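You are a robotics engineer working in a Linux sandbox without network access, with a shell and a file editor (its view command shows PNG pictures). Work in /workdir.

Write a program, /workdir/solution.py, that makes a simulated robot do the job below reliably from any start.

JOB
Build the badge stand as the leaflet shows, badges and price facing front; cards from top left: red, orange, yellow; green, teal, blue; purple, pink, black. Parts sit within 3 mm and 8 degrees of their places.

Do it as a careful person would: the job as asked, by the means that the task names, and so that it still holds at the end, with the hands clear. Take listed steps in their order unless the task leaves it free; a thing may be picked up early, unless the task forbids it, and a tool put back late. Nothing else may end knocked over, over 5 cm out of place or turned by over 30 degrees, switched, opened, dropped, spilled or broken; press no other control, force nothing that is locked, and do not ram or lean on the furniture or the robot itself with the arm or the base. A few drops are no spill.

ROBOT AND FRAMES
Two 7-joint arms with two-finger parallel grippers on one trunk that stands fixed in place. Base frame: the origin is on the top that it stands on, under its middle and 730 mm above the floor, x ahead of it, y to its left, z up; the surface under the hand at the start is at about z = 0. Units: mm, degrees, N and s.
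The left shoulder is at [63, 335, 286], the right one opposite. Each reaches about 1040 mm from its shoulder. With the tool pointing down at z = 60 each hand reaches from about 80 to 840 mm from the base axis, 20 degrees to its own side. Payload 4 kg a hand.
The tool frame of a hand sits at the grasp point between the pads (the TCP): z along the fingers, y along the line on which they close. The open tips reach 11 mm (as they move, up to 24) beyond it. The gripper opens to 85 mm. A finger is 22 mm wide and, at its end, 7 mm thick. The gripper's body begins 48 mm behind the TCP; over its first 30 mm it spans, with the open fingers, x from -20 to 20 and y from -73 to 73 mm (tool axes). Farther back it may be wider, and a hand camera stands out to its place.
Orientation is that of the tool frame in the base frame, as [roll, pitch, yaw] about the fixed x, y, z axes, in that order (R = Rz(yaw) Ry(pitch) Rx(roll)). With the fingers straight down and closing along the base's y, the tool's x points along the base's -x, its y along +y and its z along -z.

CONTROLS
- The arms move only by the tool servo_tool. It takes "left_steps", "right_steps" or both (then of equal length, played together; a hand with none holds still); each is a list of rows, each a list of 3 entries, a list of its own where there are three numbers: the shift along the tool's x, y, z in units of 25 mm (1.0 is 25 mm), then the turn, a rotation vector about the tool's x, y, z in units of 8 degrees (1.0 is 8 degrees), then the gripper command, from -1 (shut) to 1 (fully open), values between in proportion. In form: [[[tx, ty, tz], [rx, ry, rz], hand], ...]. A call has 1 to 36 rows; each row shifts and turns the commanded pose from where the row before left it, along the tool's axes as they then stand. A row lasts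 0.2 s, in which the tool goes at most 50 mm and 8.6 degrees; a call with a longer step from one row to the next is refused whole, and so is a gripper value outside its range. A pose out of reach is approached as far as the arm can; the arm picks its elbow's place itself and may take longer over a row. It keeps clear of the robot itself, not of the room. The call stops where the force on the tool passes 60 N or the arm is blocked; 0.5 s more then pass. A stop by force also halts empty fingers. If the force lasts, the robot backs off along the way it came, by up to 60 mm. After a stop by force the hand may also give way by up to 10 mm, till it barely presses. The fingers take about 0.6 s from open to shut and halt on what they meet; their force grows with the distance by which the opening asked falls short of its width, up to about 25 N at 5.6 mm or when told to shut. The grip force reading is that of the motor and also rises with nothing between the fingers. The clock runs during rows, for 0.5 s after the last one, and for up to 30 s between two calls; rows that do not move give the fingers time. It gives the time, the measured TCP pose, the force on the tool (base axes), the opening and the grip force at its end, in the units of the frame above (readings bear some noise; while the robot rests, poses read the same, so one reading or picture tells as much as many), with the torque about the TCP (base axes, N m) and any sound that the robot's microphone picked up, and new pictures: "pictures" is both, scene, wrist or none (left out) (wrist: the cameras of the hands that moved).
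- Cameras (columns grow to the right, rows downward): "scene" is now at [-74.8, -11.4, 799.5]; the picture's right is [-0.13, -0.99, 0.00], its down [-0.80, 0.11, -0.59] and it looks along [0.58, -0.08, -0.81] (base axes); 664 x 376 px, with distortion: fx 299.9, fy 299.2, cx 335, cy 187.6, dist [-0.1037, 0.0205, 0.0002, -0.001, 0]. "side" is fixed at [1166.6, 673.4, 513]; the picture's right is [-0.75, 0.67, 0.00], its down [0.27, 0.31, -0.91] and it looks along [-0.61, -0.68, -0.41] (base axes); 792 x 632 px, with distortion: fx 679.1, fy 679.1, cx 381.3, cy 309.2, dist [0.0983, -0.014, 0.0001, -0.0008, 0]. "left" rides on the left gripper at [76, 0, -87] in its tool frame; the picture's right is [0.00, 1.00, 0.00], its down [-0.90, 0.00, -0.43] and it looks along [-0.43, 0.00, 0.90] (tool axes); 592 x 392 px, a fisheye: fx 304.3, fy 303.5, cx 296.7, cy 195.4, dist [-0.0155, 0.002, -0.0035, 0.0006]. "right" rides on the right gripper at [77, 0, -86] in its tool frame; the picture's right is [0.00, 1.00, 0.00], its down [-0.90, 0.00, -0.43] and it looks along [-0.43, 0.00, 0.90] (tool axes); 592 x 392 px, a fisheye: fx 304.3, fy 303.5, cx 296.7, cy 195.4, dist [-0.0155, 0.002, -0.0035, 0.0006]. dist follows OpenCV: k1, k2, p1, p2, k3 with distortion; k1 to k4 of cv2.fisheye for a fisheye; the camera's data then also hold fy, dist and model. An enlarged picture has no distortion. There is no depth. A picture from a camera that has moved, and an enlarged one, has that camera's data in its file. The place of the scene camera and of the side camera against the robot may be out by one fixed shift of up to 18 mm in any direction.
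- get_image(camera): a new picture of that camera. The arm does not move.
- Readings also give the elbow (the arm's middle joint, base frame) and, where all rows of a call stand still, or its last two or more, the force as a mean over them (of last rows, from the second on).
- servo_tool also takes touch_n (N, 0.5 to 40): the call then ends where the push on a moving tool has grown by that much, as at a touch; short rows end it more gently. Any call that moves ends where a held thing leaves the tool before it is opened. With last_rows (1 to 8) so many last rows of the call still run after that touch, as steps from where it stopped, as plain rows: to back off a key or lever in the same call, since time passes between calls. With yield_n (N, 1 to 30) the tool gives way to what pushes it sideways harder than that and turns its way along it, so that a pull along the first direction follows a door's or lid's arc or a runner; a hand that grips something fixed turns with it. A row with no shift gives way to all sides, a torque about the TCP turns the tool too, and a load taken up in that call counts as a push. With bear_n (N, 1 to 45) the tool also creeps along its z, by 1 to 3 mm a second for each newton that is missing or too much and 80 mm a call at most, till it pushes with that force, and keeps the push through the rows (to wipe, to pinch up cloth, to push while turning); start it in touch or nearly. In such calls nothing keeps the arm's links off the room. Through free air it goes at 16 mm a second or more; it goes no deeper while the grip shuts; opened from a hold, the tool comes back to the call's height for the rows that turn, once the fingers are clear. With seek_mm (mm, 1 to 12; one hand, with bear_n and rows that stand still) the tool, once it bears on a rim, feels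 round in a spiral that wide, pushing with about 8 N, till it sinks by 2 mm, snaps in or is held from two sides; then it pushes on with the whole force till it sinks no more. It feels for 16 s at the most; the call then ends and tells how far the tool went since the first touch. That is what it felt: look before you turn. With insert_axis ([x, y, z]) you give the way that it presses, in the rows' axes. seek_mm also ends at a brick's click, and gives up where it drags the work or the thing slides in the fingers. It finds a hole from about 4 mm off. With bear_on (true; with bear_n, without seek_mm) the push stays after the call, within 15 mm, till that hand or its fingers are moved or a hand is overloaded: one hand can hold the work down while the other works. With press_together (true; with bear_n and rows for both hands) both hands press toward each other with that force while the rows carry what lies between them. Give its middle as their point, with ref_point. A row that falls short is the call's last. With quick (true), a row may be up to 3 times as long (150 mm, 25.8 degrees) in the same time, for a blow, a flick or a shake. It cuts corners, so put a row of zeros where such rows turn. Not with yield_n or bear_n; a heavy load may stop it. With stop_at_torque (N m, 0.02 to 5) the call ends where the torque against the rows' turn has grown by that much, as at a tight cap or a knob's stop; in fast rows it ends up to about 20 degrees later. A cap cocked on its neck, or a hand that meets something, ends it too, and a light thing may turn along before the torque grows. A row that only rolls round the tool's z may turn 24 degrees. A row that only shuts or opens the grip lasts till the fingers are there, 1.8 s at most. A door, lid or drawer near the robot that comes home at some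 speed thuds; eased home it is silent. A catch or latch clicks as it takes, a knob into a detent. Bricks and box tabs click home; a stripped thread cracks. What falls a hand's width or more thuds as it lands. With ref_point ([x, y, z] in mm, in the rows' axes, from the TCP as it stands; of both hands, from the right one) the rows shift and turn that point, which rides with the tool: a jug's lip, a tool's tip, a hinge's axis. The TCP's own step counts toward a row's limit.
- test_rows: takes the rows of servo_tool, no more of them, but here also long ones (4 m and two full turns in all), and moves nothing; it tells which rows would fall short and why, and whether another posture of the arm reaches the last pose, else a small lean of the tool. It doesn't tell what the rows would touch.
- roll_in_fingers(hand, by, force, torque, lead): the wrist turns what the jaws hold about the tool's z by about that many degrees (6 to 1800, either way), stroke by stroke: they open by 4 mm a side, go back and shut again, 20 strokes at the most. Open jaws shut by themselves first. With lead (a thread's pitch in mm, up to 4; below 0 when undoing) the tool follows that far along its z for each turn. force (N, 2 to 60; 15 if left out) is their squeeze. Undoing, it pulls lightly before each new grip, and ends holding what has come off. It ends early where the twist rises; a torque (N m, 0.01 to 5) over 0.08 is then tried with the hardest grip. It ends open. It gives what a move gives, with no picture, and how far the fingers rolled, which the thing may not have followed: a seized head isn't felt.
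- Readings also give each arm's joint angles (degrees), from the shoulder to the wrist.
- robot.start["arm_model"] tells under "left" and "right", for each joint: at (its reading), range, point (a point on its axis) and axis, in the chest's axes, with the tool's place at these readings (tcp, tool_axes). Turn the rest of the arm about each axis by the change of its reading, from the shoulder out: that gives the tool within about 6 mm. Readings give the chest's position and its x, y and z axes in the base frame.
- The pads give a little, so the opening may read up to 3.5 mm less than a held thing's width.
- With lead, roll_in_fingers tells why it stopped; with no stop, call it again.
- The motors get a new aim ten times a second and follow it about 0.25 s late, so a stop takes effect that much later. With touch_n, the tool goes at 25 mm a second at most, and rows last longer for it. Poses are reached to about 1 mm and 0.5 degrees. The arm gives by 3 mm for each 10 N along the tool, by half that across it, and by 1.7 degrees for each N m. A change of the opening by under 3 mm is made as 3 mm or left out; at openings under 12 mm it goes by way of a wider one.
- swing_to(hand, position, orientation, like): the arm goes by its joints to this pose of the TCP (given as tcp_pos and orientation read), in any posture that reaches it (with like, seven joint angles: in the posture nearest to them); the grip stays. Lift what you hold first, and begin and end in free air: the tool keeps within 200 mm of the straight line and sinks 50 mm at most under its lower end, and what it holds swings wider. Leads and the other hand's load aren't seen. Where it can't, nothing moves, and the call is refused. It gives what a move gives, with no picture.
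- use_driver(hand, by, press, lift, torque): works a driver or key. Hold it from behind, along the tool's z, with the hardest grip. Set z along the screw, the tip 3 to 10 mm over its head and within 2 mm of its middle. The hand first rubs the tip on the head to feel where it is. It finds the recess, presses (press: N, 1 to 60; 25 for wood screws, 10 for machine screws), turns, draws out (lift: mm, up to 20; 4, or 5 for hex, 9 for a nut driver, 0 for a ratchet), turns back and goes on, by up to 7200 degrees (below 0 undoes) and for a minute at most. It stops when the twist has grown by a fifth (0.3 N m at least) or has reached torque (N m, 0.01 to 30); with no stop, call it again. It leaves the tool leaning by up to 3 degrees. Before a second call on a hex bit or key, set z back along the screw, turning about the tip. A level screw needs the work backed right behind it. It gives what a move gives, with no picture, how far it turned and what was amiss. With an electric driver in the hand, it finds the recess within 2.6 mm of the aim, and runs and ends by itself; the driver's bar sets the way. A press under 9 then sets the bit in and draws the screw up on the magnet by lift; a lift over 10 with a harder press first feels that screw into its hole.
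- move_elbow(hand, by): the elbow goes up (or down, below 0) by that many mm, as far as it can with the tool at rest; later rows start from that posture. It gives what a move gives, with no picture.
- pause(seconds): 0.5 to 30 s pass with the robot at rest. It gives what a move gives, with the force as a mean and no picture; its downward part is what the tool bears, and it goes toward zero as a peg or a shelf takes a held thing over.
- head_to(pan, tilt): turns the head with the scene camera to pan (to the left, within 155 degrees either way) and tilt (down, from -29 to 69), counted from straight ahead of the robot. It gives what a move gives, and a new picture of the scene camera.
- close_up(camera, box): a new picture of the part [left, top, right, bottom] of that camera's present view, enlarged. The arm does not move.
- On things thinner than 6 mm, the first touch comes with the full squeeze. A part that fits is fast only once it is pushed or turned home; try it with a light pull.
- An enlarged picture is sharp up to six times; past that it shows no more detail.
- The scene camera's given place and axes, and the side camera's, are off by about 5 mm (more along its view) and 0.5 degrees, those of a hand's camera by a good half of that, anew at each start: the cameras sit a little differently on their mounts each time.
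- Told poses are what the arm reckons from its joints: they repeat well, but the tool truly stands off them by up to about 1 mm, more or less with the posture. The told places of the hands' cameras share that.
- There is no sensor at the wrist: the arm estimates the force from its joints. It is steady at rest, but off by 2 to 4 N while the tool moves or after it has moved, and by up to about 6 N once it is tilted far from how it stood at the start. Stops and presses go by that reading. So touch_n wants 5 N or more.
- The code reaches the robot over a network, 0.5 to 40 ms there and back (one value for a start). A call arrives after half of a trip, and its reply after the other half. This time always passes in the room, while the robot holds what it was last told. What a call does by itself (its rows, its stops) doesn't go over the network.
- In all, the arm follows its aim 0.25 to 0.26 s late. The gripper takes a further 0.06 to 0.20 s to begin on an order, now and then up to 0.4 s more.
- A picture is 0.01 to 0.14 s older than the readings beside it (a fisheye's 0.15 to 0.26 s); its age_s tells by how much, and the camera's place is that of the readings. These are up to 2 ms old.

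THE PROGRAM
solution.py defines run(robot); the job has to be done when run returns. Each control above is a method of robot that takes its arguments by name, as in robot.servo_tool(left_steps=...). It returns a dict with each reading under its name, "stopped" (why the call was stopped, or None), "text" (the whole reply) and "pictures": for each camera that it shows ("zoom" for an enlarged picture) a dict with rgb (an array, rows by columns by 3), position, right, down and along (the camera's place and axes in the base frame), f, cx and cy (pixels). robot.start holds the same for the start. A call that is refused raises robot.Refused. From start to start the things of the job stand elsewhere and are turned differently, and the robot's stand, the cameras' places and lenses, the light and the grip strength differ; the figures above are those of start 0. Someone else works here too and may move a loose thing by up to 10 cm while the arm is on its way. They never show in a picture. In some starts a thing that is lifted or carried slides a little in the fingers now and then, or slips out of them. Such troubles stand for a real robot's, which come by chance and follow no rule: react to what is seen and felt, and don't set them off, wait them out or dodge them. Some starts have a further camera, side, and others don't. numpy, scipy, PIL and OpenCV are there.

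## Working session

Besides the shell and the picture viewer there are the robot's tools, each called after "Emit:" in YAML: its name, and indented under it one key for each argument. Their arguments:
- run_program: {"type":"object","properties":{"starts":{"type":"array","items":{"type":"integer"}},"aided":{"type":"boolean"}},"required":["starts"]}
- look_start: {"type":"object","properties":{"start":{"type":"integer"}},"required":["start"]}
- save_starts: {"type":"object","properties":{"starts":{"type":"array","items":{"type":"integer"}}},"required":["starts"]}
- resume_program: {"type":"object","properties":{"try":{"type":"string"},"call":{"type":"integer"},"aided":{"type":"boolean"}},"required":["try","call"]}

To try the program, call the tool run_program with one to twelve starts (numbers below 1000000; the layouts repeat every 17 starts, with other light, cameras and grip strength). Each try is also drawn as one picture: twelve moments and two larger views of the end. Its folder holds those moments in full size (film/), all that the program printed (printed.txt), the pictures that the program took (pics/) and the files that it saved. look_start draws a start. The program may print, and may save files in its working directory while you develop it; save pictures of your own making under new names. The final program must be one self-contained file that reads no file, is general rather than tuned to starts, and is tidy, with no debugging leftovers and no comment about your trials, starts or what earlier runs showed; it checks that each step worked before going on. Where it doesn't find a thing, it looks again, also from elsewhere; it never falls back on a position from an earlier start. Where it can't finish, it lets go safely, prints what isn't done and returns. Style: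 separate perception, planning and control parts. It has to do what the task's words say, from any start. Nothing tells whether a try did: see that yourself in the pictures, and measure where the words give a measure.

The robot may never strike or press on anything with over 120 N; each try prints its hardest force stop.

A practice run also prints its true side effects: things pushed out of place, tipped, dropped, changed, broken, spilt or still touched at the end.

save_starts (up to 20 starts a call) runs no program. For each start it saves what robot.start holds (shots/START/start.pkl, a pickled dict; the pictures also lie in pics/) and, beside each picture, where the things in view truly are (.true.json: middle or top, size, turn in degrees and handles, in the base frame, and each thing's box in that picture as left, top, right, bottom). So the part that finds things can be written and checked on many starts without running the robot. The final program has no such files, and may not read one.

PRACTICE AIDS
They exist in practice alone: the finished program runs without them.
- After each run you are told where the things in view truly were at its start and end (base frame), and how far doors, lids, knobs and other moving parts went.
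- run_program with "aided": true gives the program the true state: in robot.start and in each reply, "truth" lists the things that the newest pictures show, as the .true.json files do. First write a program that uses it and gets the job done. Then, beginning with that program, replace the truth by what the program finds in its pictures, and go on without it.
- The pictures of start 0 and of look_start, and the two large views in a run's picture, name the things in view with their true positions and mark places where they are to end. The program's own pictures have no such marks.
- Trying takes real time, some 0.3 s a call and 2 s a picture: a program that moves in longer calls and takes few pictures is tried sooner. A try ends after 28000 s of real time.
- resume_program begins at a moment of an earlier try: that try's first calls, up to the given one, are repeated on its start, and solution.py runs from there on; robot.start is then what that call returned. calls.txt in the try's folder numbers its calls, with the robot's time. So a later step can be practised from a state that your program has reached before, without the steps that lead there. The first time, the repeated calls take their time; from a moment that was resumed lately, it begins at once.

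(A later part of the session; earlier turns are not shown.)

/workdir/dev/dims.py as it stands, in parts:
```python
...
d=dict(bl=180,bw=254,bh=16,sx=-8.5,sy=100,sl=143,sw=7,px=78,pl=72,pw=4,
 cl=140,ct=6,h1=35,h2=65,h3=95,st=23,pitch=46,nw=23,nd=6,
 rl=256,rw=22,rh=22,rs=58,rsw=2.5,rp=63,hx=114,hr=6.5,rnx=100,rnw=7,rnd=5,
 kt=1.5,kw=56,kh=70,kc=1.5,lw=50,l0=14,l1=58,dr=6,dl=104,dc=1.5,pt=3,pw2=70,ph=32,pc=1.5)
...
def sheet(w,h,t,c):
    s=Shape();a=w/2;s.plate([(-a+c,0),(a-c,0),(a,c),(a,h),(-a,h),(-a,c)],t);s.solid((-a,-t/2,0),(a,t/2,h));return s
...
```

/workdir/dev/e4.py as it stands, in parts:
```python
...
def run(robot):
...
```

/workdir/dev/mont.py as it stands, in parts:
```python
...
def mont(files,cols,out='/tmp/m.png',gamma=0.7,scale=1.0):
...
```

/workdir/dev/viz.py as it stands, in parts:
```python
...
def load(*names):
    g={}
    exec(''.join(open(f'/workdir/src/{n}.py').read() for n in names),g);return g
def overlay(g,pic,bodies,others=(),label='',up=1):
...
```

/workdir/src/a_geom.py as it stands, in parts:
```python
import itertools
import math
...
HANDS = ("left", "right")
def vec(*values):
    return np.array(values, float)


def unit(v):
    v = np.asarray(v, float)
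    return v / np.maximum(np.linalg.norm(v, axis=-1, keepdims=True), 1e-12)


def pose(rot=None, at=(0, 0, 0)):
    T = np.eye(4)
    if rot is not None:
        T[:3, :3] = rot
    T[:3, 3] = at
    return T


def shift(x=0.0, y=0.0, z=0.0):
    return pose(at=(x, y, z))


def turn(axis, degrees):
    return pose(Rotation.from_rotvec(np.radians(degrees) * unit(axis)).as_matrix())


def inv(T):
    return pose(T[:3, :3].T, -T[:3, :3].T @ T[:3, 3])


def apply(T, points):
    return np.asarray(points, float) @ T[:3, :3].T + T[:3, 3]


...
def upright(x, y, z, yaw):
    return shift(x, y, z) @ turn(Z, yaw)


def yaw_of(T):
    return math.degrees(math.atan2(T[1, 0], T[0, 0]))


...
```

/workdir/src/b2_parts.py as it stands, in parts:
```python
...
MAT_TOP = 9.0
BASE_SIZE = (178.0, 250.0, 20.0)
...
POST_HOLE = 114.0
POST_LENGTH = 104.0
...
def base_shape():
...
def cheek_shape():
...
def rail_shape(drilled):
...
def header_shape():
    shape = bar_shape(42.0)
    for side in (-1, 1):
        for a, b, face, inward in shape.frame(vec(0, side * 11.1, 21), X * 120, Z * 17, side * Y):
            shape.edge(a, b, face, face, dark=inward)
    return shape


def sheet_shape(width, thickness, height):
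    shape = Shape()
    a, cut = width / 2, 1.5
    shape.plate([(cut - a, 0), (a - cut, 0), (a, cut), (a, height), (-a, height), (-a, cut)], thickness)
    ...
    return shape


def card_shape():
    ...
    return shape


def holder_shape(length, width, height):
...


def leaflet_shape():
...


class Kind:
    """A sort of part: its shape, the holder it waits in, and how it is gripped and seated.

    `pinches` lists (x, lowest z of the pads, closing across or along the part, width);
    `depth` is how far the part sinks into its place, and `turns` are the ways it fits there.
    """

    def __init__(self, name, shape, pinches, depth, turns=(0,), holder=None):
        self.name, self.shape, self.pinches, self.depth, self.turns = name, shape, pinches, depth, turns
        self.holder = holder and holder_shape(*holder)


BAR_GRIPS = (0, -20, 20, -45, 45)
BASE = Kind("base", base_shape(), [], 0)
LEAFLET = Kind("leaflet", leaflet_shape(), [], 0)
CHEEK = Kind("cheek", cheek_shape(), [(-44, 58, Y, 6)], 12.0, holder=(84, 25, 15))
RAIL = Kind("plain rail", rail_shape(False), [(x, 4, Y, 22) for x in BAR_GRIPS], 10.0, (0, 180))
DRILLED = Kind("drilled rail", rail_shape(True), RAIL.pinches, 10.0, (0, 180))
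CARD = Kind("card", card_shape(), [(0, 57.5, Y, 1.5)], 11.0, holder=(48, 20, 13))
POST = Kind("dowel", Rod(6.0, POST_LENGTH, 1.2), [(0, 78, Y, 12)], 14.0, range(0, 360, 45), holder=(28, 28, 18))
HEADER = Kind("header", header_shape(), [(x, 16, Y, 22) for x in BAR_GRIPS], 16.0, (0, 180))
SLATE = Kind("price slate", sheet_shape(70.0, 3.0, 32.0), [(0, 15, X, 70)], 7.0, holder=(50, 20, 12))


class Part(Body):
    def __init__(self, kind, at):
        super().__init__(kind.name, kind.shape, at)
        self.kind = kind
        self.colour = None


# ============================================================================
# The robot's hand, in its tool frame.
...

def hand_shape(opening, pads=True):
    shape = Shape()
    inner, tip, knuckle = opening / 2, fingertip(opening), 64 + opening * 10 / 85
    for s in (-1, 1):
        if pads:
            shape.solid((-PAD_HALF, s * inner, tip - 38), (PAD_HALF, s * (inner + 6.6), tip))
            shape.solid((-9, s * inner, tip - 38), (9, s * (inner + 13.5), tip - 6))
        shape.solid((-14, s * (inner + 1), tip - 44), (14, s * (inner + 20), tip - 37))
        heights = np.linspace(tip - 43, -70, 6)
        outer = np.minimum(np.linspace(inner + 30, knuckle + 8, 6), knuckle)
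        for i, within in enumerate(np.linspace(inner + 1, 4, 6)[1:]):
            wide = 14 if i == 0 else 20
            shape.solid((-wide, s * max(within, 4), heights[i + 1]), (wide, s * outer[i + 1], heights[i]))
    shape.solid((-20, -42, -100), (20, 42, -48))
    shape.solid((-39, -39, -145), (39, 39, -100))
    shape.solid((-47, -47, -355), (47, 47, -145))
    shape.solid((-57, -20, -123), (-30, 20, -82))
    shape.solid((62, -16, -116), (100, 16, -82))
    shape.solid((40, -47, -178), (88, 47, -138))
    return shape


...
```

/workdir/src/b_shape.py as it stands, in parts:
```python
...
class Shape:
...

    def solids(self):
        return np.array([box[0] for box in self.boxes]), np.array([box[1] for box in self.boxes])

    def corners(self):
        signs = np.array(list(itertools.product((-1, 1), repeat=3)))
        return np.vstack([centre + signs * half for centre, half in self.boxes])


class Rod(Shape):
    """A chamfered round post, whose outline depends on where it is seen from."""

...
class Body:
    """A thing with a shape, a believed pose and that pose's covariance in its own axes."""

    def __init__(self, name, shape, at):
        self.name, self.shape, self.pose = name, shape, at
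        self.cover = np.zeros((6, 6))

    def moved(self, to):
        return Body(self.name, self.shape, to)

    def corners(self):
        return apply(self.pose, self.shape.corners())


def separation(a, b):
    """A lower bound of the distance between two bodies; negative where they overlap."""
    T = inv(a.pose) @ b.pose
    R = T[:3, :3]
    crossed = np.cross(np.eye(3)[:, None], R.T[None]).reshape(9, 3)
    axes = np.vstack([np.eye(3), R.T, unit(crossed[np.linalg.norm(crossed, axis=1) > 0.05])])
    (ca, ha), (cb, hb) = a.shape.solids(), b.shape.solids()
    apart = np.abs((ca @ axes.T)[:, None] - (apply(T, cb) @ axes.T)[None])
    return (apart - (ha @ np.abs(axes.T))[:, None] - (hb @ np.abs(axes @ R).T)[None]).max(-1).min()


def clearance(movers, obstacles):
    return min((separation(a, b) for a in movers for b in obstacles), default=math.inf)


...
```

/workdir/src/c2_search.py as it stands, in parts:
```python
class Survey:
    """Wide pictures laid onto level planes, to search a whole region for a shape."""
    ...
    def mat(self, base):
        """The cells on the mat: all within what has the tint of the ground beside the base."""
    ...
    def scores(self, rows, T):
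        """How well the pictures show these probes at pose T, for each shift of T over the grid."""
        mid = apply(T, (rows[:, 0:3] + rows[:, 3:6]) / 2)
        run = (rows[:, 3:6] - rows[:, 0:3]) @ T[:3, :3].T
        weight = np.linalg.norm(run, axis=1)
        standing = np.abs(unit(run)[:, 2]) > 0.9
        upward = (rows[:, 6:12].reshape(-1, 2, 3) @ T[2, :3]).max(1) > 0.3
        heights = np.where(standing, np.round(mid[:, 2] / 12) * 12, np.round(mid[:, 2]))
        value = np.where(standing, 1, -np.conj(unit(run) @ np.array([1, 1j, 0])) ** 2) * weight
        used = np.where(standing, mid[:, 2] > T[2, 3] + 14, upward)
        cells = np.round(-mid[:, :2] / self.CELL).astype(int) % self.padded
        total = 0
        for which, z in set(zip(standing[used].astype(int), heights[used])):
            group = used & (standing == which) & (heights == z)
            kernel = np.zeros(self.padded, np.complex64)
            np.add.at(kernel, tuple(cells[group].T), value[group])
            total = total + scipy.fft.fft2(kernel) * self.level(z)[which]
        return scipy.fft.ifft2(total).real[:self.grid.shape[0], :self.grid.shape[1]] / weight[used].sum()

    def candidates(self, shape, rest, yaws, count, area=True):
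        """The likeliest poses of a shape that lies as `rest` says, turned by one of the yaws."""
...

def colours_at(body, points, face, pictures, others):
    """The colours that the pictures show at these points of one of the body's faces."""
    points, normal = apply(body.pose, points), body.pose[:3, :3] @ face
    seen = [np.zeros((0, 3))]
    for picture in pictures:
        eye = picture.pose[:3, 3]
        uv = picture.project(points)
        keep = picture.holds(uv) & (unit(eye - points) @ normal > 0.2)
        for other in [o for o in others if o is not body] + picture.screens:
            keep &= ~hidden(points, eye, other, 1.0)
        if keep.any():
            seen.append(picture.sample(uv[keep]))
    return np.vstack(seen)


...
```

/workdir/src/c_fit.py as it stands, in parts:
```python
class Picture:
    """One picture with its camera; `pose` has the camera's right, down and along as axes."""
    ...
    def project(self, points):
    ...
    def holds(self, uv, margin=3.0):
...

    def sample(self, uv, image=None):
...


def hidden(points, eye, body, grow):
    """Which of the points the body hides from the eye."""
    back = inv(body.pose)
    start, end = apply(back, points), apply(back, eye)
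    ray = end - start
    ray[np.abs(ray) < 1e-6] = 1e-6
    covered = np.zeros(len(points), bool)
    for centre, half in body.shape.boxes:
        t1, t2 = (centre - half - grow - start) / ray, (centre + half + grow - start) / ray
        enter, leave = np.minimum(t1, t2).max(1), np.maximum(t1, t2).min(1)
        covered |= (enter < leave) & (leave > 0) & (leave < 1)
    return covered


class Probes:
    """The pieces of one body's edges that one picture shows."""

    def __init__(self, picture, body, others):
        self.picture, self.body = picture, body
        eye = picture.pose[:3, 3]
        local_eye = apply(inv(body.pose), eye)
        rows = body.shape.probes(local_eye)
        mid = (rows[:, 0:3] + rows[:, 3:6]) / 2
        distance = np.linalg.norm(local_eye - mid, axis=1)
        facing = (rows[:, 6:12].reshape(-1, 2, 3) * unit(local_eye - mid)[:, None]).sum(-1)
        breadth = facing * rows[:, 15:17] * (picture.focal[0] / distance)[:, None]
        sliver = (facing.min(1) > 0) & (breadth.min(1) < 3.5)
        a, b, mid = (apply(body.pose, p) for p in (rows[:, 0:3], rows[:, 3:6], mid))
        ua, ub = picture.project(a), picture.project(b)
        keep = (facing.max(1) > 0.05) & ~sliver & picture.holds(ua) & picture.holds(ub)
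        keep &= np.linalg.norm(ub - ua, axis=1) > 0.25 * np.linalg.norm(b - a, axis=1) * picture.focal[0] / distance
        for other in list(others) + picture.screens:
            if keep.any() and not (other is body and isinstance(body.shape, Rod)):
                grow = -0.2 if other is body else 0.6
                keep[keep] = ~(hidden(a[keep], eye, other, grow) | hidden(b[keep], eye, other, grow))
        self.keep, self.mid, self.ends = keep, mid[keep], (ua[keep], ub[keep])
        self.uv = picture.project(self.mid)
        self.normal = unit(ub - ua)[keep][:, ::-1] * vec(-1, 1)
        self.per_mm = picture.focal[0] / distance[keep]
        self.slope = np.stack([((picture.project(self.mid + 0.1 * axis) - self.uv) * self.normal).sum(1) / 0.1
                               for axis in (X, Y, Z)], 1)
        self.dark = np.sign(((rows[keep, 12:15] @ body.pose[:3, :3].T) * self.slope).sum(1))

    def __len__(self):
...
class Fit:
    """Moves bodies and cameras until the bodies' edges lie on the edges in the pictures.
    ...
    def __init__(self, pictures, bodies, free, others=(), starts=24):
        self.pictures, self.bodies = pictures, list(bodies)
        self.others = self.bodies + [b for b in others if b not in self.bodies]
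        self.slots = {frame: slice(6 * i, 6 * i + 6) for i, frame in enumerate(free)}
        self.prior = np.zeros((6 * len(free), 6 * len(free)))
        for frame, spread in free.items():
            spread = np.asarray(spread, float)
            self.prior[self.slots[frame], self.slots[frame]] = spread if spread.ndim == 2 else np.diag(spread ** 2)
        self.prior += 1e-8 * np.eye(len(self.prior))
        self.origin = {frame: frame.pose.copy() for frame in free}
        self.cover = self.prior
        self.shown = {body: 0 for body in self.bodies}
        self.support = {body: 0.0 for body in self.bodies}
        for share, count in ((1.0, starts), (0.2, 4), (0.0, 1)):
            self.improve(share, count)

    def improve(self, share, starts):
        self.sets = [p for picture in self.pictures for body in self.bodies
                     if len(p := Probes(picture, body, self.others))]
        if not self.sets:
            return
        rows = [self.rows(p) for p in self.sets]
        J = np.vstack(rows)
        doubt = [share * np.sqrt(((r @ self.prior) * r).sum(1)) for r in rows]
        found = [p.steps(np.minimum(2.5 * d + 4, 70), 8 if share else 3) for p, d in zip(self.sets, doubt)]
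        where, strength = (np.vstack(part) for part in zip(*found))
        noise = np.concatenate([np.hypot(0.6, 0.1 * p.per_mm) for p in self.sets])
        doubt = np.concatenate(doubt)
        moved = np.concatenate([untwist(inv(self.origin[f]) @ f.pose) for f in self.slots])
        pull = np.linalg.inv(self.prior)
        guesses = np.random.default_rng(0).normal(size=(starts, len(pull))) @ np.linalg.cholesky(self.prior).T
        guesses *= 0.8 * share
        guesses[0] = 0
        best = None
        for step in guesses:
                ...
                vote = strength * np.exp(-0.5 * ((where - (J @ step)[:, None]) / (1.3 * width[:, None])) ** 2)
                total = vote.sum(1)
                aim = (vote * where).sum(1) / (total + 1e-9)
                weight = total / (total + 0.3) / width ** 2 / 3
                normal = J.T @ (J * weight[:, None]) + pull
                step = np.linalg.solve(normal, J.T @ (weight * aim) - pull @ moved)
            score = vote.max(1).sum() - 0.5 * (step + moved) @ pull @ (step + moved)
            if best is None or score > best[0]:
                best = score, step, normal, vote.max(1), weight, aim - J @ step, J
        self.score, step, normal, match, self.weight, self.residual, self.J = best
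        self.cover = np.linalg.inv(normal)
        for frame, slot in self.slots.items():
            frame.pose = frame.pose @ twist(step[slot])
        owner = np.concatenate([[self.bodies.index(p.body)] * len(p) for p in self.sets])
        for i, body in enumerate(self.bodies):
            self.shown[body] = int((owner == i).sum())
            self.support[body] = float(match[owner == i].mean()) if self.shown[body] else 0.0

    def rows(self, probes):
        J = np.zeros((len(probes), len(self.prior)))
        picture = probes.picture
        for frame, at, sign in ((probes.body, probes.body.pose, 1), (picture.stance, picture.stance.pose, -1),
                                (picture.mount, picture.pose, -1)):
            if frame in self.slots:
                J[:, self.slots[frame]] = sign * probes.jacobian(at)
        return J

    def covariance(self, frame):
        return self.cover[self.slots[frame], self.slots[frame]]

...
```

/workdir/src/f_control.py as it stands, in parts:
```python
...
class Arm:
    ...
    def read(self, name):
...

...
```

View /tmp/m.png

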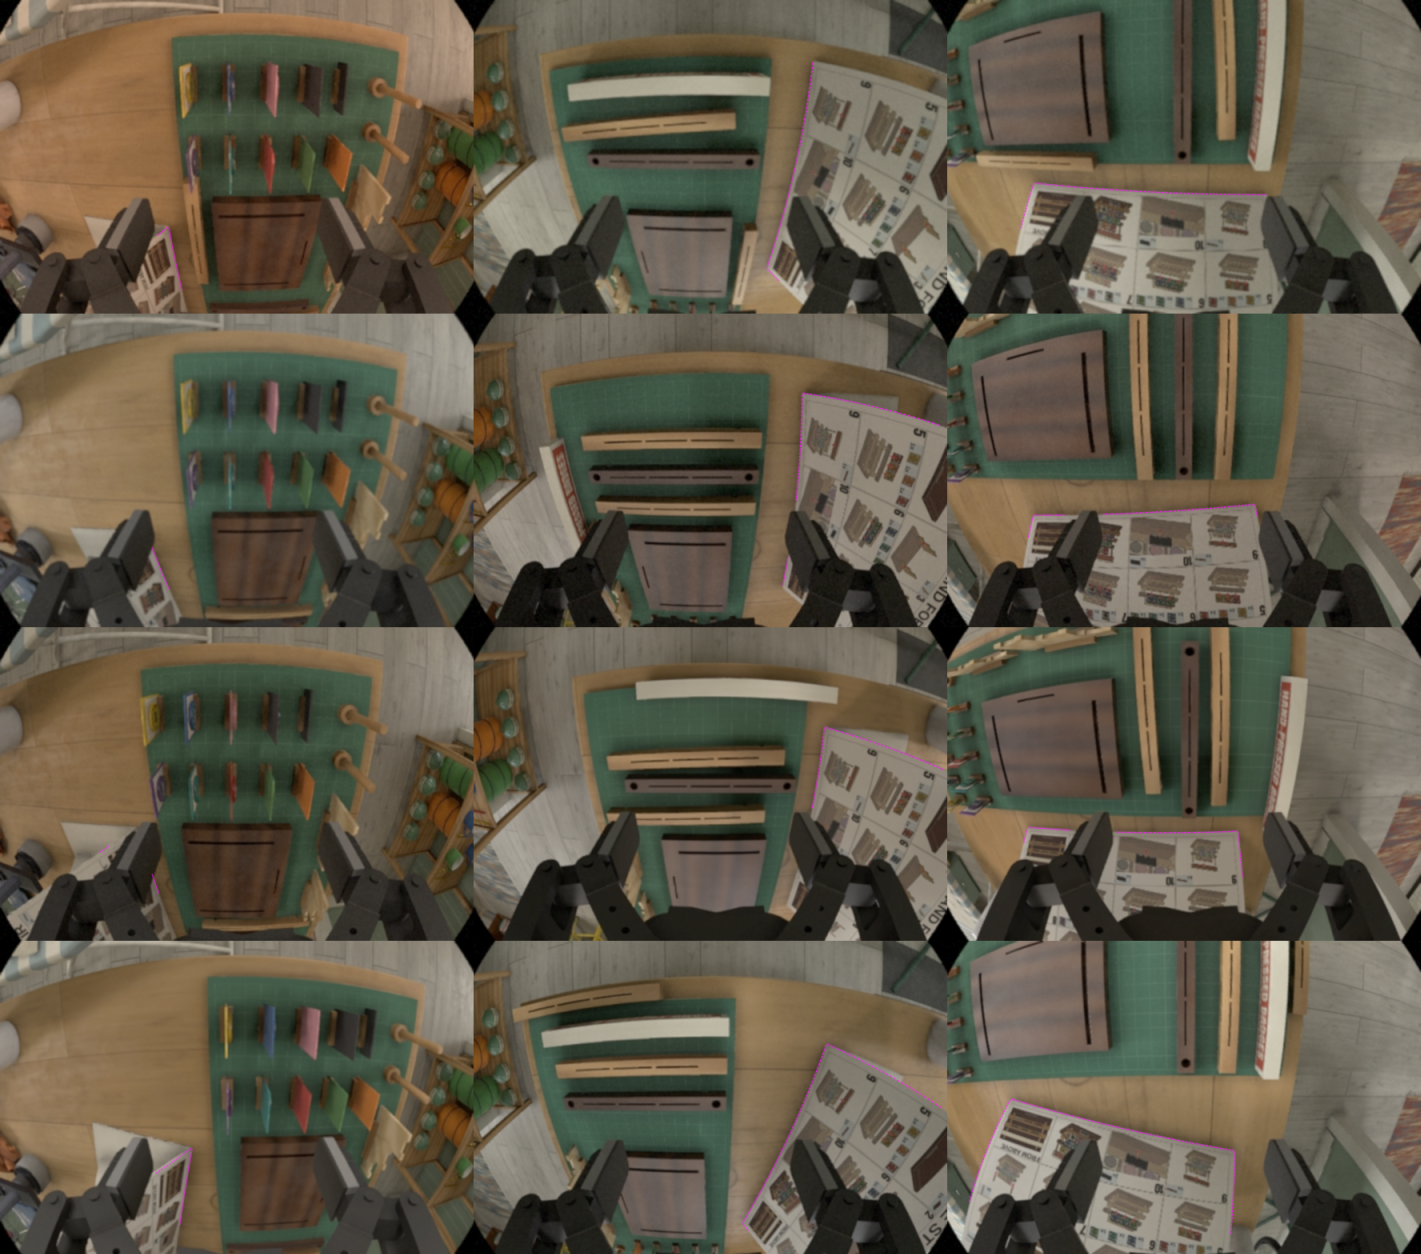

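```bash
cd /workdir && python3 - <<'EOF'
p='src/c2_search.py';s=open(p).read()
s=s.replace('''        standing = np.abs(unit(run)[:, 2]) > 0.9
''','''        rise = np.abs(unit(run)[:, 2])
        standing = rise > 0.95
''')
s=s.replace("heights = np.where(standing, np.round","heights = np.where(rise > 0.3, np.round")
s=s.replace("-np.conj(unit(run) @ np.array([1, 1j, 0])) ** 2) * weight","-np.conj(unit(run[:, :2]) @ np.array([1, 1j])) ** 2) * weight")
s=s.replace("used = np.where(standing, mid[:, 2] > T[2, 3] + 14, upward)","used = np.where(standing, mid[:, 2] > T[2, 3] + 14, upward) & (mid[:, 2] < 130)")
s=s[:s.index('def colours_at')]
open(p,'w').write(s)

p='src/c_fit.py';s=open(p).read()
s=s.replace('''        self.shown = {body: 0 for body in self.bodies}
        self.support = {body: 0.0 for body in self.bodies}
        for share, count in ((1.0, starts), (0.2, 4), (0.0, 1)):
            self.improve(share, count)

    def improve(self, share, starts):
        self.sets = [p for picture in self.pictures for body in self.bodies
                     if len(p := Probes(picture, body, self.others))]
        if not self.sets:
            return
''','''        self.sets = []
        self.solve(starts)

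    def solve(self, starts):
        for share, count in ((1.0, starts), (0.2, 4), (0.0, 1)):
            self.gather()
            if self.sets:
                self.improve(share, count)

    def gather(self):
        self.sets = [p for picture in self.pictures for body in self.bodies
                     if len(p := Probes(picture, body, self.others))]

    def improve(self, share, starts):
''')
s=s.replace("noise = np.concatenate([np.hypot(0.6, 0.1 * p.per_mm) for p in self.sets])","noise = np.concatenate([p.noise for p in self.sets])")
s=s.replace('''                best = score, step, normal, vote.max(1), weight, aim - J @ step, J
        self.score, step, normal, match, self.weight, self.residual, self.J = best
''','''                best = score, step, normal, vote.max(1)
        self.score, step, normal, match = best
''')
a=s.index("        owner = np.concatenate");b=s.index("    def rows(self, probes)")
s=s[:a]+'''        for probes, part in zip(self.sets, np.split(match, np.cumsum([len(p) for p in self.sets]))):
            probes.match = part

'''+s[b:]
a=s.index("    def covariance(self, frame)")
s=s[:a]+'''    def shown(self, body):
        return sum(len(p) for p in self.sets if p.body is body)

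    def support(self, body, axis=None):
        """The share of the body's edges that the pictures bear out, or of those across one of its axes."""
        found = expected = 0.0
        for p in self.sets:
            if p.body is body:
                weight = np.ones(len(p)) if axis is None else np.abs(p.run @ axis) < 0.7
                found, expected = found + weight @ p.match, expected + weight.sum()
        return found / (expected + 0.5)

    def doubt(self, body, points):
        """How unsure the places of these points of the body are, at worst."""
        cover = self.cover[self.slots[body], self.slots[body]]
        levers = [np.hstack([np.eye(3), np.radians(np.cross(np.eye(3), point)).T]) for point in points]
        return max(math.sqrt(np.trace(lever @ cover @ lever.T)) for lever in levers)


class Forecast(Fit):
    """How sure a fit would be from pictures that are not taken yet."""

    def solve(self, starts):
        self.gather()
        normal = np.linalg.inv(self.prior)
        for probes in self.sets:
            J = self.rows(probes) / np.maximum(probes.noise, 0.3 * probes.per_mm)[:, None]
            normal += J.T @ J / 3
        self.cover = np.linalg.inv(normal)


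'''
s=s.replace('''        self.per_mm = picture.focal[0] / distance[keep]
''','''        self.per_mm = picture.focal[0] / distance[keep]
        self.noise = np.hypot(0.6, 0.1 * self.per_mm)
        self.run = unit(rows[keep, 3:6] - rows[keep, 0:3])
        self.match = np.zeros(keep.sum())
''')
# faster occlusion test
a=s.index("def hidden(");b=s.index("class Probes")
s=s[:a]+'''def hidden(points, eye, body, grow):
    """Which of the points the body hides from the eye."""
    back = inv(body.pose)
    start = apply(back, points)[:, None]
    ray = apply(back, eye) - start
    ray[np.abs(ray) < 1e-6] = 1e-6
    centres, halves = body.shape.solids()
    t1, t2 = (centres - halves - grow - start) / ray, (centres + halves + grow - start) / ray
    enter, leave = np.minimum(t1, t2).max(-1), np.maximum(t1, t2).min(-1)
    return ((enter < leave) & (leave > 0) & (leave < 1)).any(1)


'''+s[b:]
s=s.replace('''            if keep.any() and not (other is body and isinstance(body.shape, Rod)):
                grow = -0.2 if other is body else 0.6
                keep[keep] = ~(hidden(a[keep], eye, other, grow) | hidden(b[keep], eye, other, grow))
''','''            if keep.any() and not (other is body and isinstance(body.shape, Rod)):
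                ends = hidden(np.vstack([a[keep], b[keep]]), eye, other, -0.2 if other is body else 0.6)
                keep[keep] = ~ends.reshape(2, -1).any(0)
''')
open(p,'w').write(s)

p='src/b_shape.py';s=open(p).read()
s=s.replace('''def clearance(movers, obstacles):
    return min((separation(a, b) for a in movers for b in obstacles), default=math.inf)
''','''def clearance(movers, obstacles, enough=40.0):
    """The least separation between the two groups, or `enough` if they are at least that far apart."""
    least = enough
    for a in movers:
        low, high = a.bounds()
        for b in obstacles:
            other_low, other_high = b.bounds()
            if max((low - other_high).max(), (other_low - high).max()) < least:
                least = min(least, separation(a, b))
    return least
''')
s=s.replace('''    def corners(self):
        return apply(self.pose, self.shape.corners())
''','''    def corners(self):
        return apply(self.pose, self.shape.corners)

    def bounds(self):
        corners = self.corners()
        return corners.min(0), corners.max(0)
''')
s=s.replace('''        self.cover = np.zeros((6, 6))
''','')
s=s.replace('"""A thing with a shape, a believed pose and that pose\'s covariance in its own axes."""','"""A thing with a shape and a believed pose."""')
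s=s.replace('''    def solids(self):
        return np.array([box[0] for box in self.boxes]), np.array([box[1] for box in self.boxes])

    def corners(self):
''','''    @functools.cached_property
    def solids(self):
        return np.array([box[0] for box in self.boxes]), np.array([box[1] for box in self.boxes])

    @functools.cached_property
    def corners(self):
''')
s=s.replace("a.shape.solids(), b.shape.solids()","a.shape.solids, b.shape.solids")
open(p,'w').write(s)
p='src/c_fit.py';s=open(p).read();s=s.replace("body.shape.solids()","body.shape.solids");open(p,'w').write(s)
p='src/a_geom.py';s=open(p).read();s=s.replace("import itertools","import functools\nimport itertools");open(p,'w').write(s)
p='src/b2_parts.py';s=open(p).read()
s=s.replace("def hand_shape(opening, pads=True):","@functools.lru_cache(maxsize=None)\ndef hand_shape(opening, pads=True):")
a=s.index("class Kind:");b=s.index("class Part(Body)")
s=s[:a]+'''class Kind:
    """A sort of part: its shape, the holder it waits in, and how it is gripped and seated.

    `pinches` lists (x, lowest z of the pads, closing across or along the part, width);
    `depth` is how far the part sinks into its place, and `turns` are the ways it fits there;
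    `play` is how far it may stray, along and about its axes, while it sits there.
    """

    def __init__(self, name, shape, pinches=(), depth=0.0, turns=(0,), holder=None, play=None):
        self.name, self.shape, self.pinches, self.depth, self.turns = name, shape, pinches, depth, turns
        self.holder = holder and holder_shape(*holder)
        self.play = np.array(play or (1.0, 1.0, 0.8, 1.5, 0.3, 0.8))
        self.height = shape.corners[:, 2].max()


BAR_GRIPS = (0, -20, 20, -45, 45)
BAR_PLAY = (1.0, 1.0, 0.8, 0.4, 0.15, 0.3)
BASE = Kind("base", base_shape(), play=(0.9, 0.9, 0.7, 0.06, 0.06, 0.1))
LEAFLET = Kind("leaflet", leaflet_shape())
CHEEK = Kind("cheek", cheek_shape(), [(-40, 58, Y, 6), (-52, 58, Y, 6)], 12.0, holder=(84, 25, 15),
             play=(1.0, 1.0, 0.8, 0.6, 0.1, 0.2))
RAIL = Kind("plain rail", rail_shape(False), [(x, 4, Y, 22) for x in BAR_GRIPS], 10.0, (0, 180), play=BAR_PLAY)
DRILLED = Kind("drilled rail", rail_shape(True), RAIL.pinches, 10.0, (0, 180), play=BAR_PLAY)
CARD = Kind("card", card_shape(), [(0, 57.5, Y, 1.5)], 11.0, holder=(48, 20, 13))
POST = Kind("dowel", Rod(6.0, POST_LENGTH, 1.2), [(0, 74, Y, 12)], 14.0, range(0, 360, 45), holder=(28, 28, 18),
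            play=(1.0, 1.0, 0.8, 1.0, 1.0, 0.01))
HEADER = Kind("header", header_shape(), [(x, 16, Y, 22) for x in BAR_GRIPS], 16.0, (0, 180), play=BAR_PLAY)
SLATE = Kind("price slate", sheet_shape(70.0, 3.0, 32.0), [(0, 13, X, 70)], 7.0, holder=(50, 20, 12))
KIT = {HEADER: 1, RAIL: 2, DRILLED: 1, CHEEK: 2, POST: 2, CARD: 9, SLATE: 1}


'''+s[b:]
open(p,'w').write(s)
EOF
cat > src/c3_find.py <<'EOF'
REGION = ((200, -480), (930, 480))
STANCE_DOUBT = (0.6, 0.6, 0.6, 0.06, 0.06, 0.06)
CARD_TINTS = {
    "red": (0.85, 0.2, 0.22), "orange": (1.05, 0.55, 0.17), "yellow": (1.05, 0.9, 0.25),
    "green": (0.28, 0.62, 0.3), "teal": (0.17, 0.65, 0.68), "blue": (0.2, 0.35, 0.8),
    "purple": (0.5, 0.27, 0.7), "pink": (1.05, 0.55, 0.75), "black": (0.17, 0.17, 0.18),
}


def patch(xs, ys, zs):
    return np.array(list(itertools.product(xs, ys, zs)), float)


def colours_at(body, points, face, picture, others):
    """The colours that the picture shows at these points of one of the body's faces."""
    points, eye = apply(body.pose, points), picture.pose[:3, 3]
    uv = picture.project(points)
    keep = picture.holds(uv) & (unit(eye - points) @ body.pose[:3, :3] @ face > 0.3)
    for other in [o for o in others if o is not body] + picture.screens:
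        keep &= ~hidden(points, eye, other, 1.0)
    return picture.sample(uv[keep]) + 3 if keep.any() else np.zeros((0, 3))


def is_drilled(rail, pictures, others):
    """Whether the rail's top is dark where the dowel holes would be."""
    ratios = []
    for picture, end in itertools.product(pictures, (-1, 1)):
        hole = colours_at(rail, patch(end * POST_HOLE + vec(-2, 2), (-2, 2), [22]), Z, picture, others)
        wood = colours_at(rail, patch(end * vec(97, 101), (-5, 5), [22]), Z, picture, others)
        if len(hole) and len(wood):
            ratios.append(np.median(hole) / np.median(wood))
    return bool(ratios) and np.median(ratios) < 0.68


def find_base(pictures, mounts):
    """Finds the base and, since it lies level on the mat, how the hand cameras sit on their mounts."""
    rest = shift(z=MAT_TOP + BASE_SIZE[2])
    for _, at in Survey(pictures, *REGION).candidates(BASE.shape, rest, range(0, 360, 2), 3):
        base = Part(BASE, at)
        for mount in mounts:
            mount.pose = np.eye(4)
        free = {base: (5, 5, 0.3, 0.05, 0.05, 1.5), **{mount: (4, 4, 7, 0.4, 0.4, 0.4) for mount in mounts}}
        if Fit(pictures, [base], free, starts=48).support(base) > 0.65:
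            return base
    return None


def calibrate(base, pictures, mounts):
    free = {base: (2, 2, 0.2, 0.03, 0.03, 0.5), **{mount: (3, 3, 3, 0.3, 0.3, 0.3) for mount in mounts}}
    free.update({picture.stance: (0.4, 0.4, 0.4, 0.04, 0.04, 0.04) for picture in pictures})
    Fit(pictures, [base], free, starts=6)


def locate(kind, count, pictures, known, area, rest, yaws, spread):
    """Up to `count` things of that kind that the pictures bear out, clear of what is known."""
    trials = []
    survey = Survey(pictures, *REGION, known)
    for _, at in survey.candidates(kind.shape, rest, yaws, 3 * count + 6, area):
        part = Part(kind, at)
        if clearance([part], known) > -3:
            fit = Fit(pictures, [part], {part: spread}, known + part.holders(), starts=8)
            shown = fit.shown(part)
            trials.append((fit.support(part) * shown / (shown + 12), part))
    found = []
    for support, part in sorted(trials, key=lambda trial: -trial[0]):
        if support > 0.38 and len(found) < count and clearance([part, *part.holders()], found) > 1:
            found.append(part)
    return found


class Scene:
    """The base, the parts and whatever else stands on the table."""

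    def __init__(self, base, pictures):
        self.base = base
        self.parts = []
        self.mat = Survey(pictures, *REGION, [base]).mat(base)
        self.fixtures = locate(LEAFLET, 1, pictures, [base], ~self.mat, shift(z=3) @ turn(X, -29),
                               range(56, 126, 2), (5, 3, 2, 2, 0.2, 1))

    def bodies(self, *without):
        return [body for body in (self.base, *self.parts, *self.fixtures) if body not in without]

    def of(self, *kinds):
        return [part for part in self.parts if part.kind in kinds]

    def lacking(self, *kinds):
        return sum(KIT[kind] for kind in kinds or KIT) - len(self.of(*kinds or KIT))

    def search(self, pictures):
        """Adds the parts that are still lacking, as far as the pictures show them."""
        for kinds, step, span in (((HEADER,), 1.5, 180), ((RAIL, DRILLED), 1.5, 180), ((CHEEK,), 3, 360),
                                  ((POST,), 360, 360), ((CARD,), 6, 180), ((SLATE,), 6, 180)):
            kind, count = kinds[0], self.lacking(*kinds)
            if count <= 0:
                continue
            area, spread = (self.mat, (2, 2, 0.5, 1.5, 0.3, 2)) if kind.holder else (True, (3, 2, 4, 1, 1, 1))
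            for part in locate(kind, count, pictures, self.bodies(), area, shift(z=MAT_TOP),
                               np.arange(0, span, step), spread):
                if kind is RAIL and is_drilled(part, pictures, self.bodies()):
                    part = Part(DRILLED, part.pose)
                if self.lacking(part.kind) > 0:
                    self.parts.append(part)
                    self.fixtures += part.holders()

    def read_print(self, sheet, picture):
        """Turns the belief about a card or the slate so that its print is its front, and notes its tint."""
        if apply(inv(sheet.pose), picture.pose[:3, 3])[1] > 0:
            sheet.pose = sheet.pose @ turn(Z, 180)
        others = self.bodies(sheet)
        if sheet.kind is SLATE:
            face = colours_at(sheet, patch(np.linspace(-28, 28, 40), [-1.5], range(14, 26)), -Y, picture, others)
            if len(face) < 200:
                return
            sheet.tint = np.median(face, 0)
            printed = np.percentile(face.mean(1), 95) > 1.6 * np.percentile(face.mean(1), 25)
        else:
            rim = colours_at(sheet, patch(range(-22, 23, 4), [-0.75], (63, 65, 67)), -Y, picture, others)
            label = colours_at(sheet, patch((-22, -20, 20, 22), [-0.75], (52, 54, 56)), -Y, picture, others)
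            if len(rim) < 18 or len(label) < 5:
                return
            sheet.tint, white = np.median(rim, 0), np.median(label, 0)
            printed = (white / sheet.tint).max() > 1.3
            sheet.tint = sheet.tint / (white if printed else np.percentile(picture.rgb, 97, axis=(0, 1)))
        if not printed:
            sheet.pose = sheet.pose @ turn(Z, 180)

    def name_cards(self):
        """Gives each card the colour name that suits its tint, using each name once."""
        cards = self.of(CARD)
        seen, known = np.log([card.tint + 0.1 for card in cards]), np.log(np.array([*CARD_TINTS.values()]) + 0.1)
        seen += known.mean(0) - seen.mean(0)
        for card, name in zip(*linear_sum_assignment(((seen[:, None] - known) ** 2).sum(-1))):
            cards[card].name = f"{[*CARD_TINTS][name]} card"


EOF
python3 - <<'EOF'
p='/workdir/src/b2_parts.py';s=open(p).read()
s=s.replace('''        self.colour = None
''','''        self.tint = None

    def holders(self):
        """The holder that a part of this kind would wait in here."""
        at = upright(*self.pose[:3, 3], yaw_of(self.pose))
        return [Body("holder", self.kind.holder, at)] if self.kind.holder else []
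''')
open(p,'w').write(s)
EOF
cat > dev/t_find3.py <<'EOF'
import pickle,sys,time,json,numpy as np,glob
sys.path.insert(0,'dev');from viz import *
g=load('a_geom','b_shape','b2_parts','c_fit','c2_search','c3_find');globals().update(g)
np.set_printoptions(suppress=True,precision=2,linewidth=200)
def pics(st,tags):
    log=pickle.load(open(f'runs/007_start{st}/log.pkl','rb'))
    return [Picture(d,M[d['cam']],[Body('hand',hand_shape(w),T) for h,T,w in d['screens']]) for d in log if d['tag'] in tags]
for st in map(int,sys.argv[1:]):
    M={h:Body('mount',None,np.eye(4)) for h in HANDS};t=time.time()
    W=pics(st,['wide']);C=pics(st,['cal'])
    B=find_base(W,list(M.values()));calibrate(B,W+C,list(M.values()));t1=time.time()-t
    S=Scene(B,W);t2=time.time()-t;S.search(W);print(st,t1,t2,time.time()-t,'lacking',S.lacking())
    for c in S.of(CARD,SLATE):
        S.read_print(c,W[2])
    print(' '.join(f'{p.name[:5]}({p.pose[0,3]:.0f},{p.pose[1,3]:.0f},{p.pose[2,3]:.0f},{yaw_of(p.pose):.0f}){"" if p.tint is None else p.tint}' for p in S.fixtures[:1]+S.parts))
    pickle.dump([(p.kind.name,p.pose) for p in [B]+S.fixtures[:1]+S.parts],open(f'/tmp/scene{st}.pkl','wb'))
EOF
python3 dev/t_find3.py 7 13 14 15
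```

```text
7 2.4953489303588867 8.934672117233276 32.651038646698 lacking 0
leafl(382,-146,4,88) heade(575,-320,9,0) plain(447,49,9,89) drill(575,-211,9,0) plain(612,-263,9,4) cheek(724,-43,9,-90) cheek(724,127,10,-90) dowel(724,326,9,-0) dowel(724,256,9,-0) card(609,321,9,92)[0.28 0.28 0.28] card(660,221,10,89)[1.07 0.69 0.41] card(460,321,10,90)[1.12 0.96 0.39] card(560,321,10,89)[1.03 0.7  0.83] card(459,221,8,90)[0.51 0.38 0.65] card(559,220,9,90)[0.81 0.34 0.32] card(509,220,9,91)[0.3  0.61 0.64] card(510,321,9,91)[0.34 0.48 0.78] card(609,221,9,92)[0.44 0.65 0.43] price(659,322,9,90)[63.25 50.69 40.19]
13 2.240840196609497 9.005099058151245 32.15330958366394 lacking 0
leafl(369,-123,4,95) heade(762,-144,10,91) drill(576,-212,8,0) plain(576,-268,9,-0) plain(576,-157,9,0) cheek(726,-45,9,-90) cheek(726,125,10,-90) dowel(726,325,10,-0) dowel(726,254,9,-0) card(462,219,9,89)[0.51 0.39 0.64] card(663,220,9,90)[1.16 0.8  0.49] card(561,219,9,91)[0.83 0.34 0.33] card(462,319,10,90)[1.07 0.94 0.41] card(562,319,9,89)[1.02 0.72 0.86] card(511,218,9,90)[0.3  0.59 0.64] card(610,319,9,92)[0.28 0.28 0.31] card(512,318,9,90)[0.33 0.45 0.72] card(612,220,10,89)[0.43 0.67 0.44] price(660,320,8,90)[41.22 38.98 34.36]
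14 2.158189296722412 8.561549663543701 32.53983688354492 lacking 1
leafl(348,-90,4,91) heade(489,-353,9,0) plain(569,-155,9,2) drill(526,-213,8,0) plain(549,-254,9,2) cheek(676,-45,9,-90) cheek(676,125,9,-90) dowel(675,324,9,-0) dowel(675,255,9,0) card(410,219,8,90)[0.55 0.41 0.71] card(612,219,10,89)[1.05 0.63 0.33] card(511,219,9,90)[0.79 0.29 0.27] card(511,319,9,90)[1.   0.67 0.81] card(460,319,9,90)[0.3  0.43 0.72] card(462,217,9,90)[0.3  0.62 0.66] card(561,218,9,92)[0.44 0.68 0.45] card(561,319,9,90)[0.24 0.24 0.24] price(481,-223,10,-180)
15 2.139793872833252 8.715705871582031 30.862391233444214 lacking 0
leafl(397,-93,4,76) heade(626,-321,10,0) plain(711,-365,1,0) drill(626,-211,9,0) plain(626,-267,9,0) cheek(776,-44,9,-90) cheek(776,126,9,-90) dowel(776,326,9,-0) dowel(776,256,9,-0) card(512,320,9,90)[1.12 0.98 0.4 ] card(509,219,9,92)[0.53 0.39 0.69] card(611,320,10,90)[1.02 0.7  0.83] card(660,320,9,91)[0.35 0.35 0.36] card(561,219,10,90)[0.33 0.69 0.73] card(612,220,10,89)[0.92 0.38 0.37] card(662,221,10,89)[0.49 0.7  0.51] card(711,221,10,90) card(561,320,9,90)[0.35 0.5  0.81] price(709,322,9,89)
```

```bash
cd /workdir && cat > dev/t_hold.py <<'EOF'
import pickle,sys,time,json,numpy as np,glob
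sys.path.insert(0,'dev');from viz import *
g=load('a_geom','b_shape','b2_parts','c_fit','c2_search','c3_find');globals().update(g)
np.set_printoptions(suppress=True,precision=2,linewidth=200)
log=pickle.load(open('runs/006_start0/log.pkl','rb'))
print([(i,d.get('tag')) for i,d in enumerate(log)])
EOF
python3 dev/t_hold.py; sed -n 1,40p dev/dims2.py | cut -c1-220
```

```text
[(0, 'base'), (1, 'base'), (2, 'base'), (3, 'base'), (4, 'base'), (5, 'base'), (6, 'base'), (7, 'base'), (8, 'base'), (9, 'base'), (10, 'slateslot'), (11, 'slateslot'), (12, 'slateslot'), (13, 'cheekslot'), (14, 'cheekslot'), (15, 'cheek'), (16, 'cheek'), (17, 'cheek'), (18, 'cheek'), (19, 'dowel'), (20, 'slate'), (21, 'dowel'), (22, 'slate'), (23, 'dowel'), (24, 'slate'), (25, 'card'), (26, 'card'), (27, 'card'), (28, 'card'), (29, 'rails'), (30, 'rails'), (31, 'rails'), (32, 'railend'), (33, 'railend'), (34, 'railend'), (35, 'plain_own'), (36, 'plain_under'), (37, 'plain_under'), (38, 'plain_all'), (39, 'header_own'), (40, 'header_under'), (41, 'header_under'), (42, 'header_all'), (43, 'card_own'), (44, 'card_obs'), (45, 'card_obs'), (46, 'hand_obs'), (47, 'hand_obs'), (48, 'card_obs')]
from dims import *
d.update(bl=178,bw=250,bh=20,sx=-9,sy=98,rnx=98,sl=141,sw=6.4,px=76,pl=70.7,pw=3.5,nw=23.4,rs=57,rsw=2.2,rp=62,hr=6.1,rnw=8,rnd=5.5,l1=59,dc=1.2)
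L=pickle.load(open('/workdir/runs/006_start0/log.pkl','rb'))
M={'left':Body('mount',None,twist(vec(-1.9,.3,-4.6,-.27,.06,-.36))),'right':Body('mount',None,twist(vec(-4.6,5.8,1.2,.16,.06,-.28)))}
for h,dz in(('left',-2.5),('right',-4)): M[h].pose=inv(shift(76.5,0,-86.2)@turn(Z,90)@turn(X,-25.5))@shift(z=-dz)@shift(76.5,0,-86.2)@turn(Z,90)@turn(X,-25.5)@M[h].pose
P=[Picture(p,M[p['cam']]) for p in L[:35]]
TR=[.1,.1,.1,.02,.02,.05]
B=Body('base',base(),upright(568,15.7,29,0))
bodies={B:[1,1,1,.01,.01,.3],Body('cheek',cheek(),upright(725,125,9,-90)):TR,Body('plain',rail(),upright(575,-157,9,0)):TR,Body('drilled',rail(True),upright(575,-212,9,0)):TR,
 Body('card',card(),upright(463,320,9,90)@turn(X,2)):[.1,.5,.1,1,.02,.05],Body('slate',make['slate'](),upright(660,320,9,90)):TR,Body('dowel',make['dowel'](),upright(725,255,9,0)):TR,Body('dowel',make['dowel'](),upright(
others=[holder(upright(725,125,9,90),82,25,15),holder(upright(463,320,9,90),48,19,13),holder(upright(660,320,9,90),50,20,12)]+[holder(upright(725,y,9,0),28,28,18) for y in(255,325)]
s0=[p.stance.pose.copy() for p in P];ST=[.6,.6,.6,.05,.05,.05]
keys='bl bw bh sx sy sl sw px pl pw ct h1 h2 h3 cl st pitch nw nd rl rw rh rs rsw rp hx hr rnx rnw rnd kt kw kh lw l1 pt pw2 ph dr dl dc'.split()
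for p in P: Fit([p],bodies,{p.stance:[1.5,1.5,1.5,.1,.1,.1]},others,starts=8)
org={p.stance:s for p,s in zip(P,s0)};org.update({b:b.pose.copy() for b in bodies})
class F2(Fit):
    def improve(s,share,starts):
        s.origin.update(org);Fit.improve(s,0.0,1)
for it in range(4):
    F=F2(P,bodies,{**bodies,**{m:[4,4,4,.3,.3,.3] for m in M.values()},**{p.stance:ST for p in P}},others)
    x,s=report(F,list(bodies),keys)
    for k,v in zip(keys,x): d[k]+=v
    for b in bodies: b.shape=make[b.name]()
print(' '.join(f'{k}={d[k]:.2f}±{e:.2f}' for k,e in zip(keys,s)));print(B.pose[:3,3],rotvec(B.pose),[round(v,2) for v in F.support.values()])
for h in HANDS: print(h,untwist(M[h].pose))
for l,p,a in list(zip(L,P,s0))[:10]: u=untwist(inv(a)@p.stance.pose);print(l['cam'],l['tag'],a[:3,:3]@u[:3],a[:3,:3]@u[3:])
pickle.dump({h:M[h].pose for h in HANDS},open('/tmp/mount0.pkl','wb'))

def rect(i,o,u,v,w,h,s=3):
    p=Picture(L[i],M[L[i]['cam']]);a,b=np.meshgrid(np.arange(w*s)/s,np.arange(h*s)/s)
    im=p.sample(p.project(vec(*o)+a[...,None]*u+b[...,None]*v))[...,::-1].astype(np.uint8).copy()
    for k in range(0,w,10): cv2.line(im,(k*s,0),(k*s,6 if k%50 else 16),(0,255,255))
    for k in range(0,h,10): cv2.line(im,(0,k*s),(6 if k%50 else 16,k*s),(0,255,255))
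    return im
def tool(i,h,u,off,*a):
    T=L[i]['both'][h];return rect(i,apply(T,off),T[:3,:3]@u,-T[:3,2],*a)
mont([tool(46,'left',X,(-110,0,90),220,280,3),tool(47,'left',Y,(0,-110,90),220,280,3)],2,out='/tmp/m2.png')
mont([tool(38,'right',X,(-140,-11,40),280,50,5),tool(41,'right',X,(-140,-11,55),280,60,5),tool(42,'right',X,(-140,-11,55),280,60,5)],1,out='/tmp/m3.png')
print(L[46]['width'])
```

```bash
cd /workdir && cat > dev/t_hold.py <<'EOF'
import pickle,sys,time,json,numpy as np,glob
sys.path.insert(0,'dev');from viz import *
g=load('a_geom','b_shape','b2_parts','c_fit','c2_search','c3_find');globals().update(g)
np.set_printoptions(suppress=True,precision=2,linewidth=200)
log=pickle.load(open('runs/006_start0/log.pkl','rb'))
M={h:Body('m',None,T) for h,T in pickle.load(open('/tmp/mount0.pkl','rb')).items()}
ims=[]
for idx,k,at in[((20,22,24),SLATE,upright(660,320,9,90)),((25,26,27),CARD,upright(463,320,9,90))]:
    P=[Picture(log[i],M[log[i]['cam']]) for i in idx];p=Part(k,at);h=p.holders()[0]
    f=Fit(P,[p,h],{p:k.play,h:[1,1,1,.1,.1,.5]});print(f.support(p),f.support(h),h.pose[:3,3],p.pose[:3,3])
    ims+=[overlay(g,q,[p,h]) for q in P]
mont(ims,3,scale=.7)
EOF
python3 dev/t_hold.py
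```

```text
0.6428307899135709 0.42321502904594044 [661.08 319.75   7.68] [659.05 320.92   8.26]
0.44297343992927996 0.3698848578784512 [461.23 320.06   7.24] [461.64 320.17   9.86]
```

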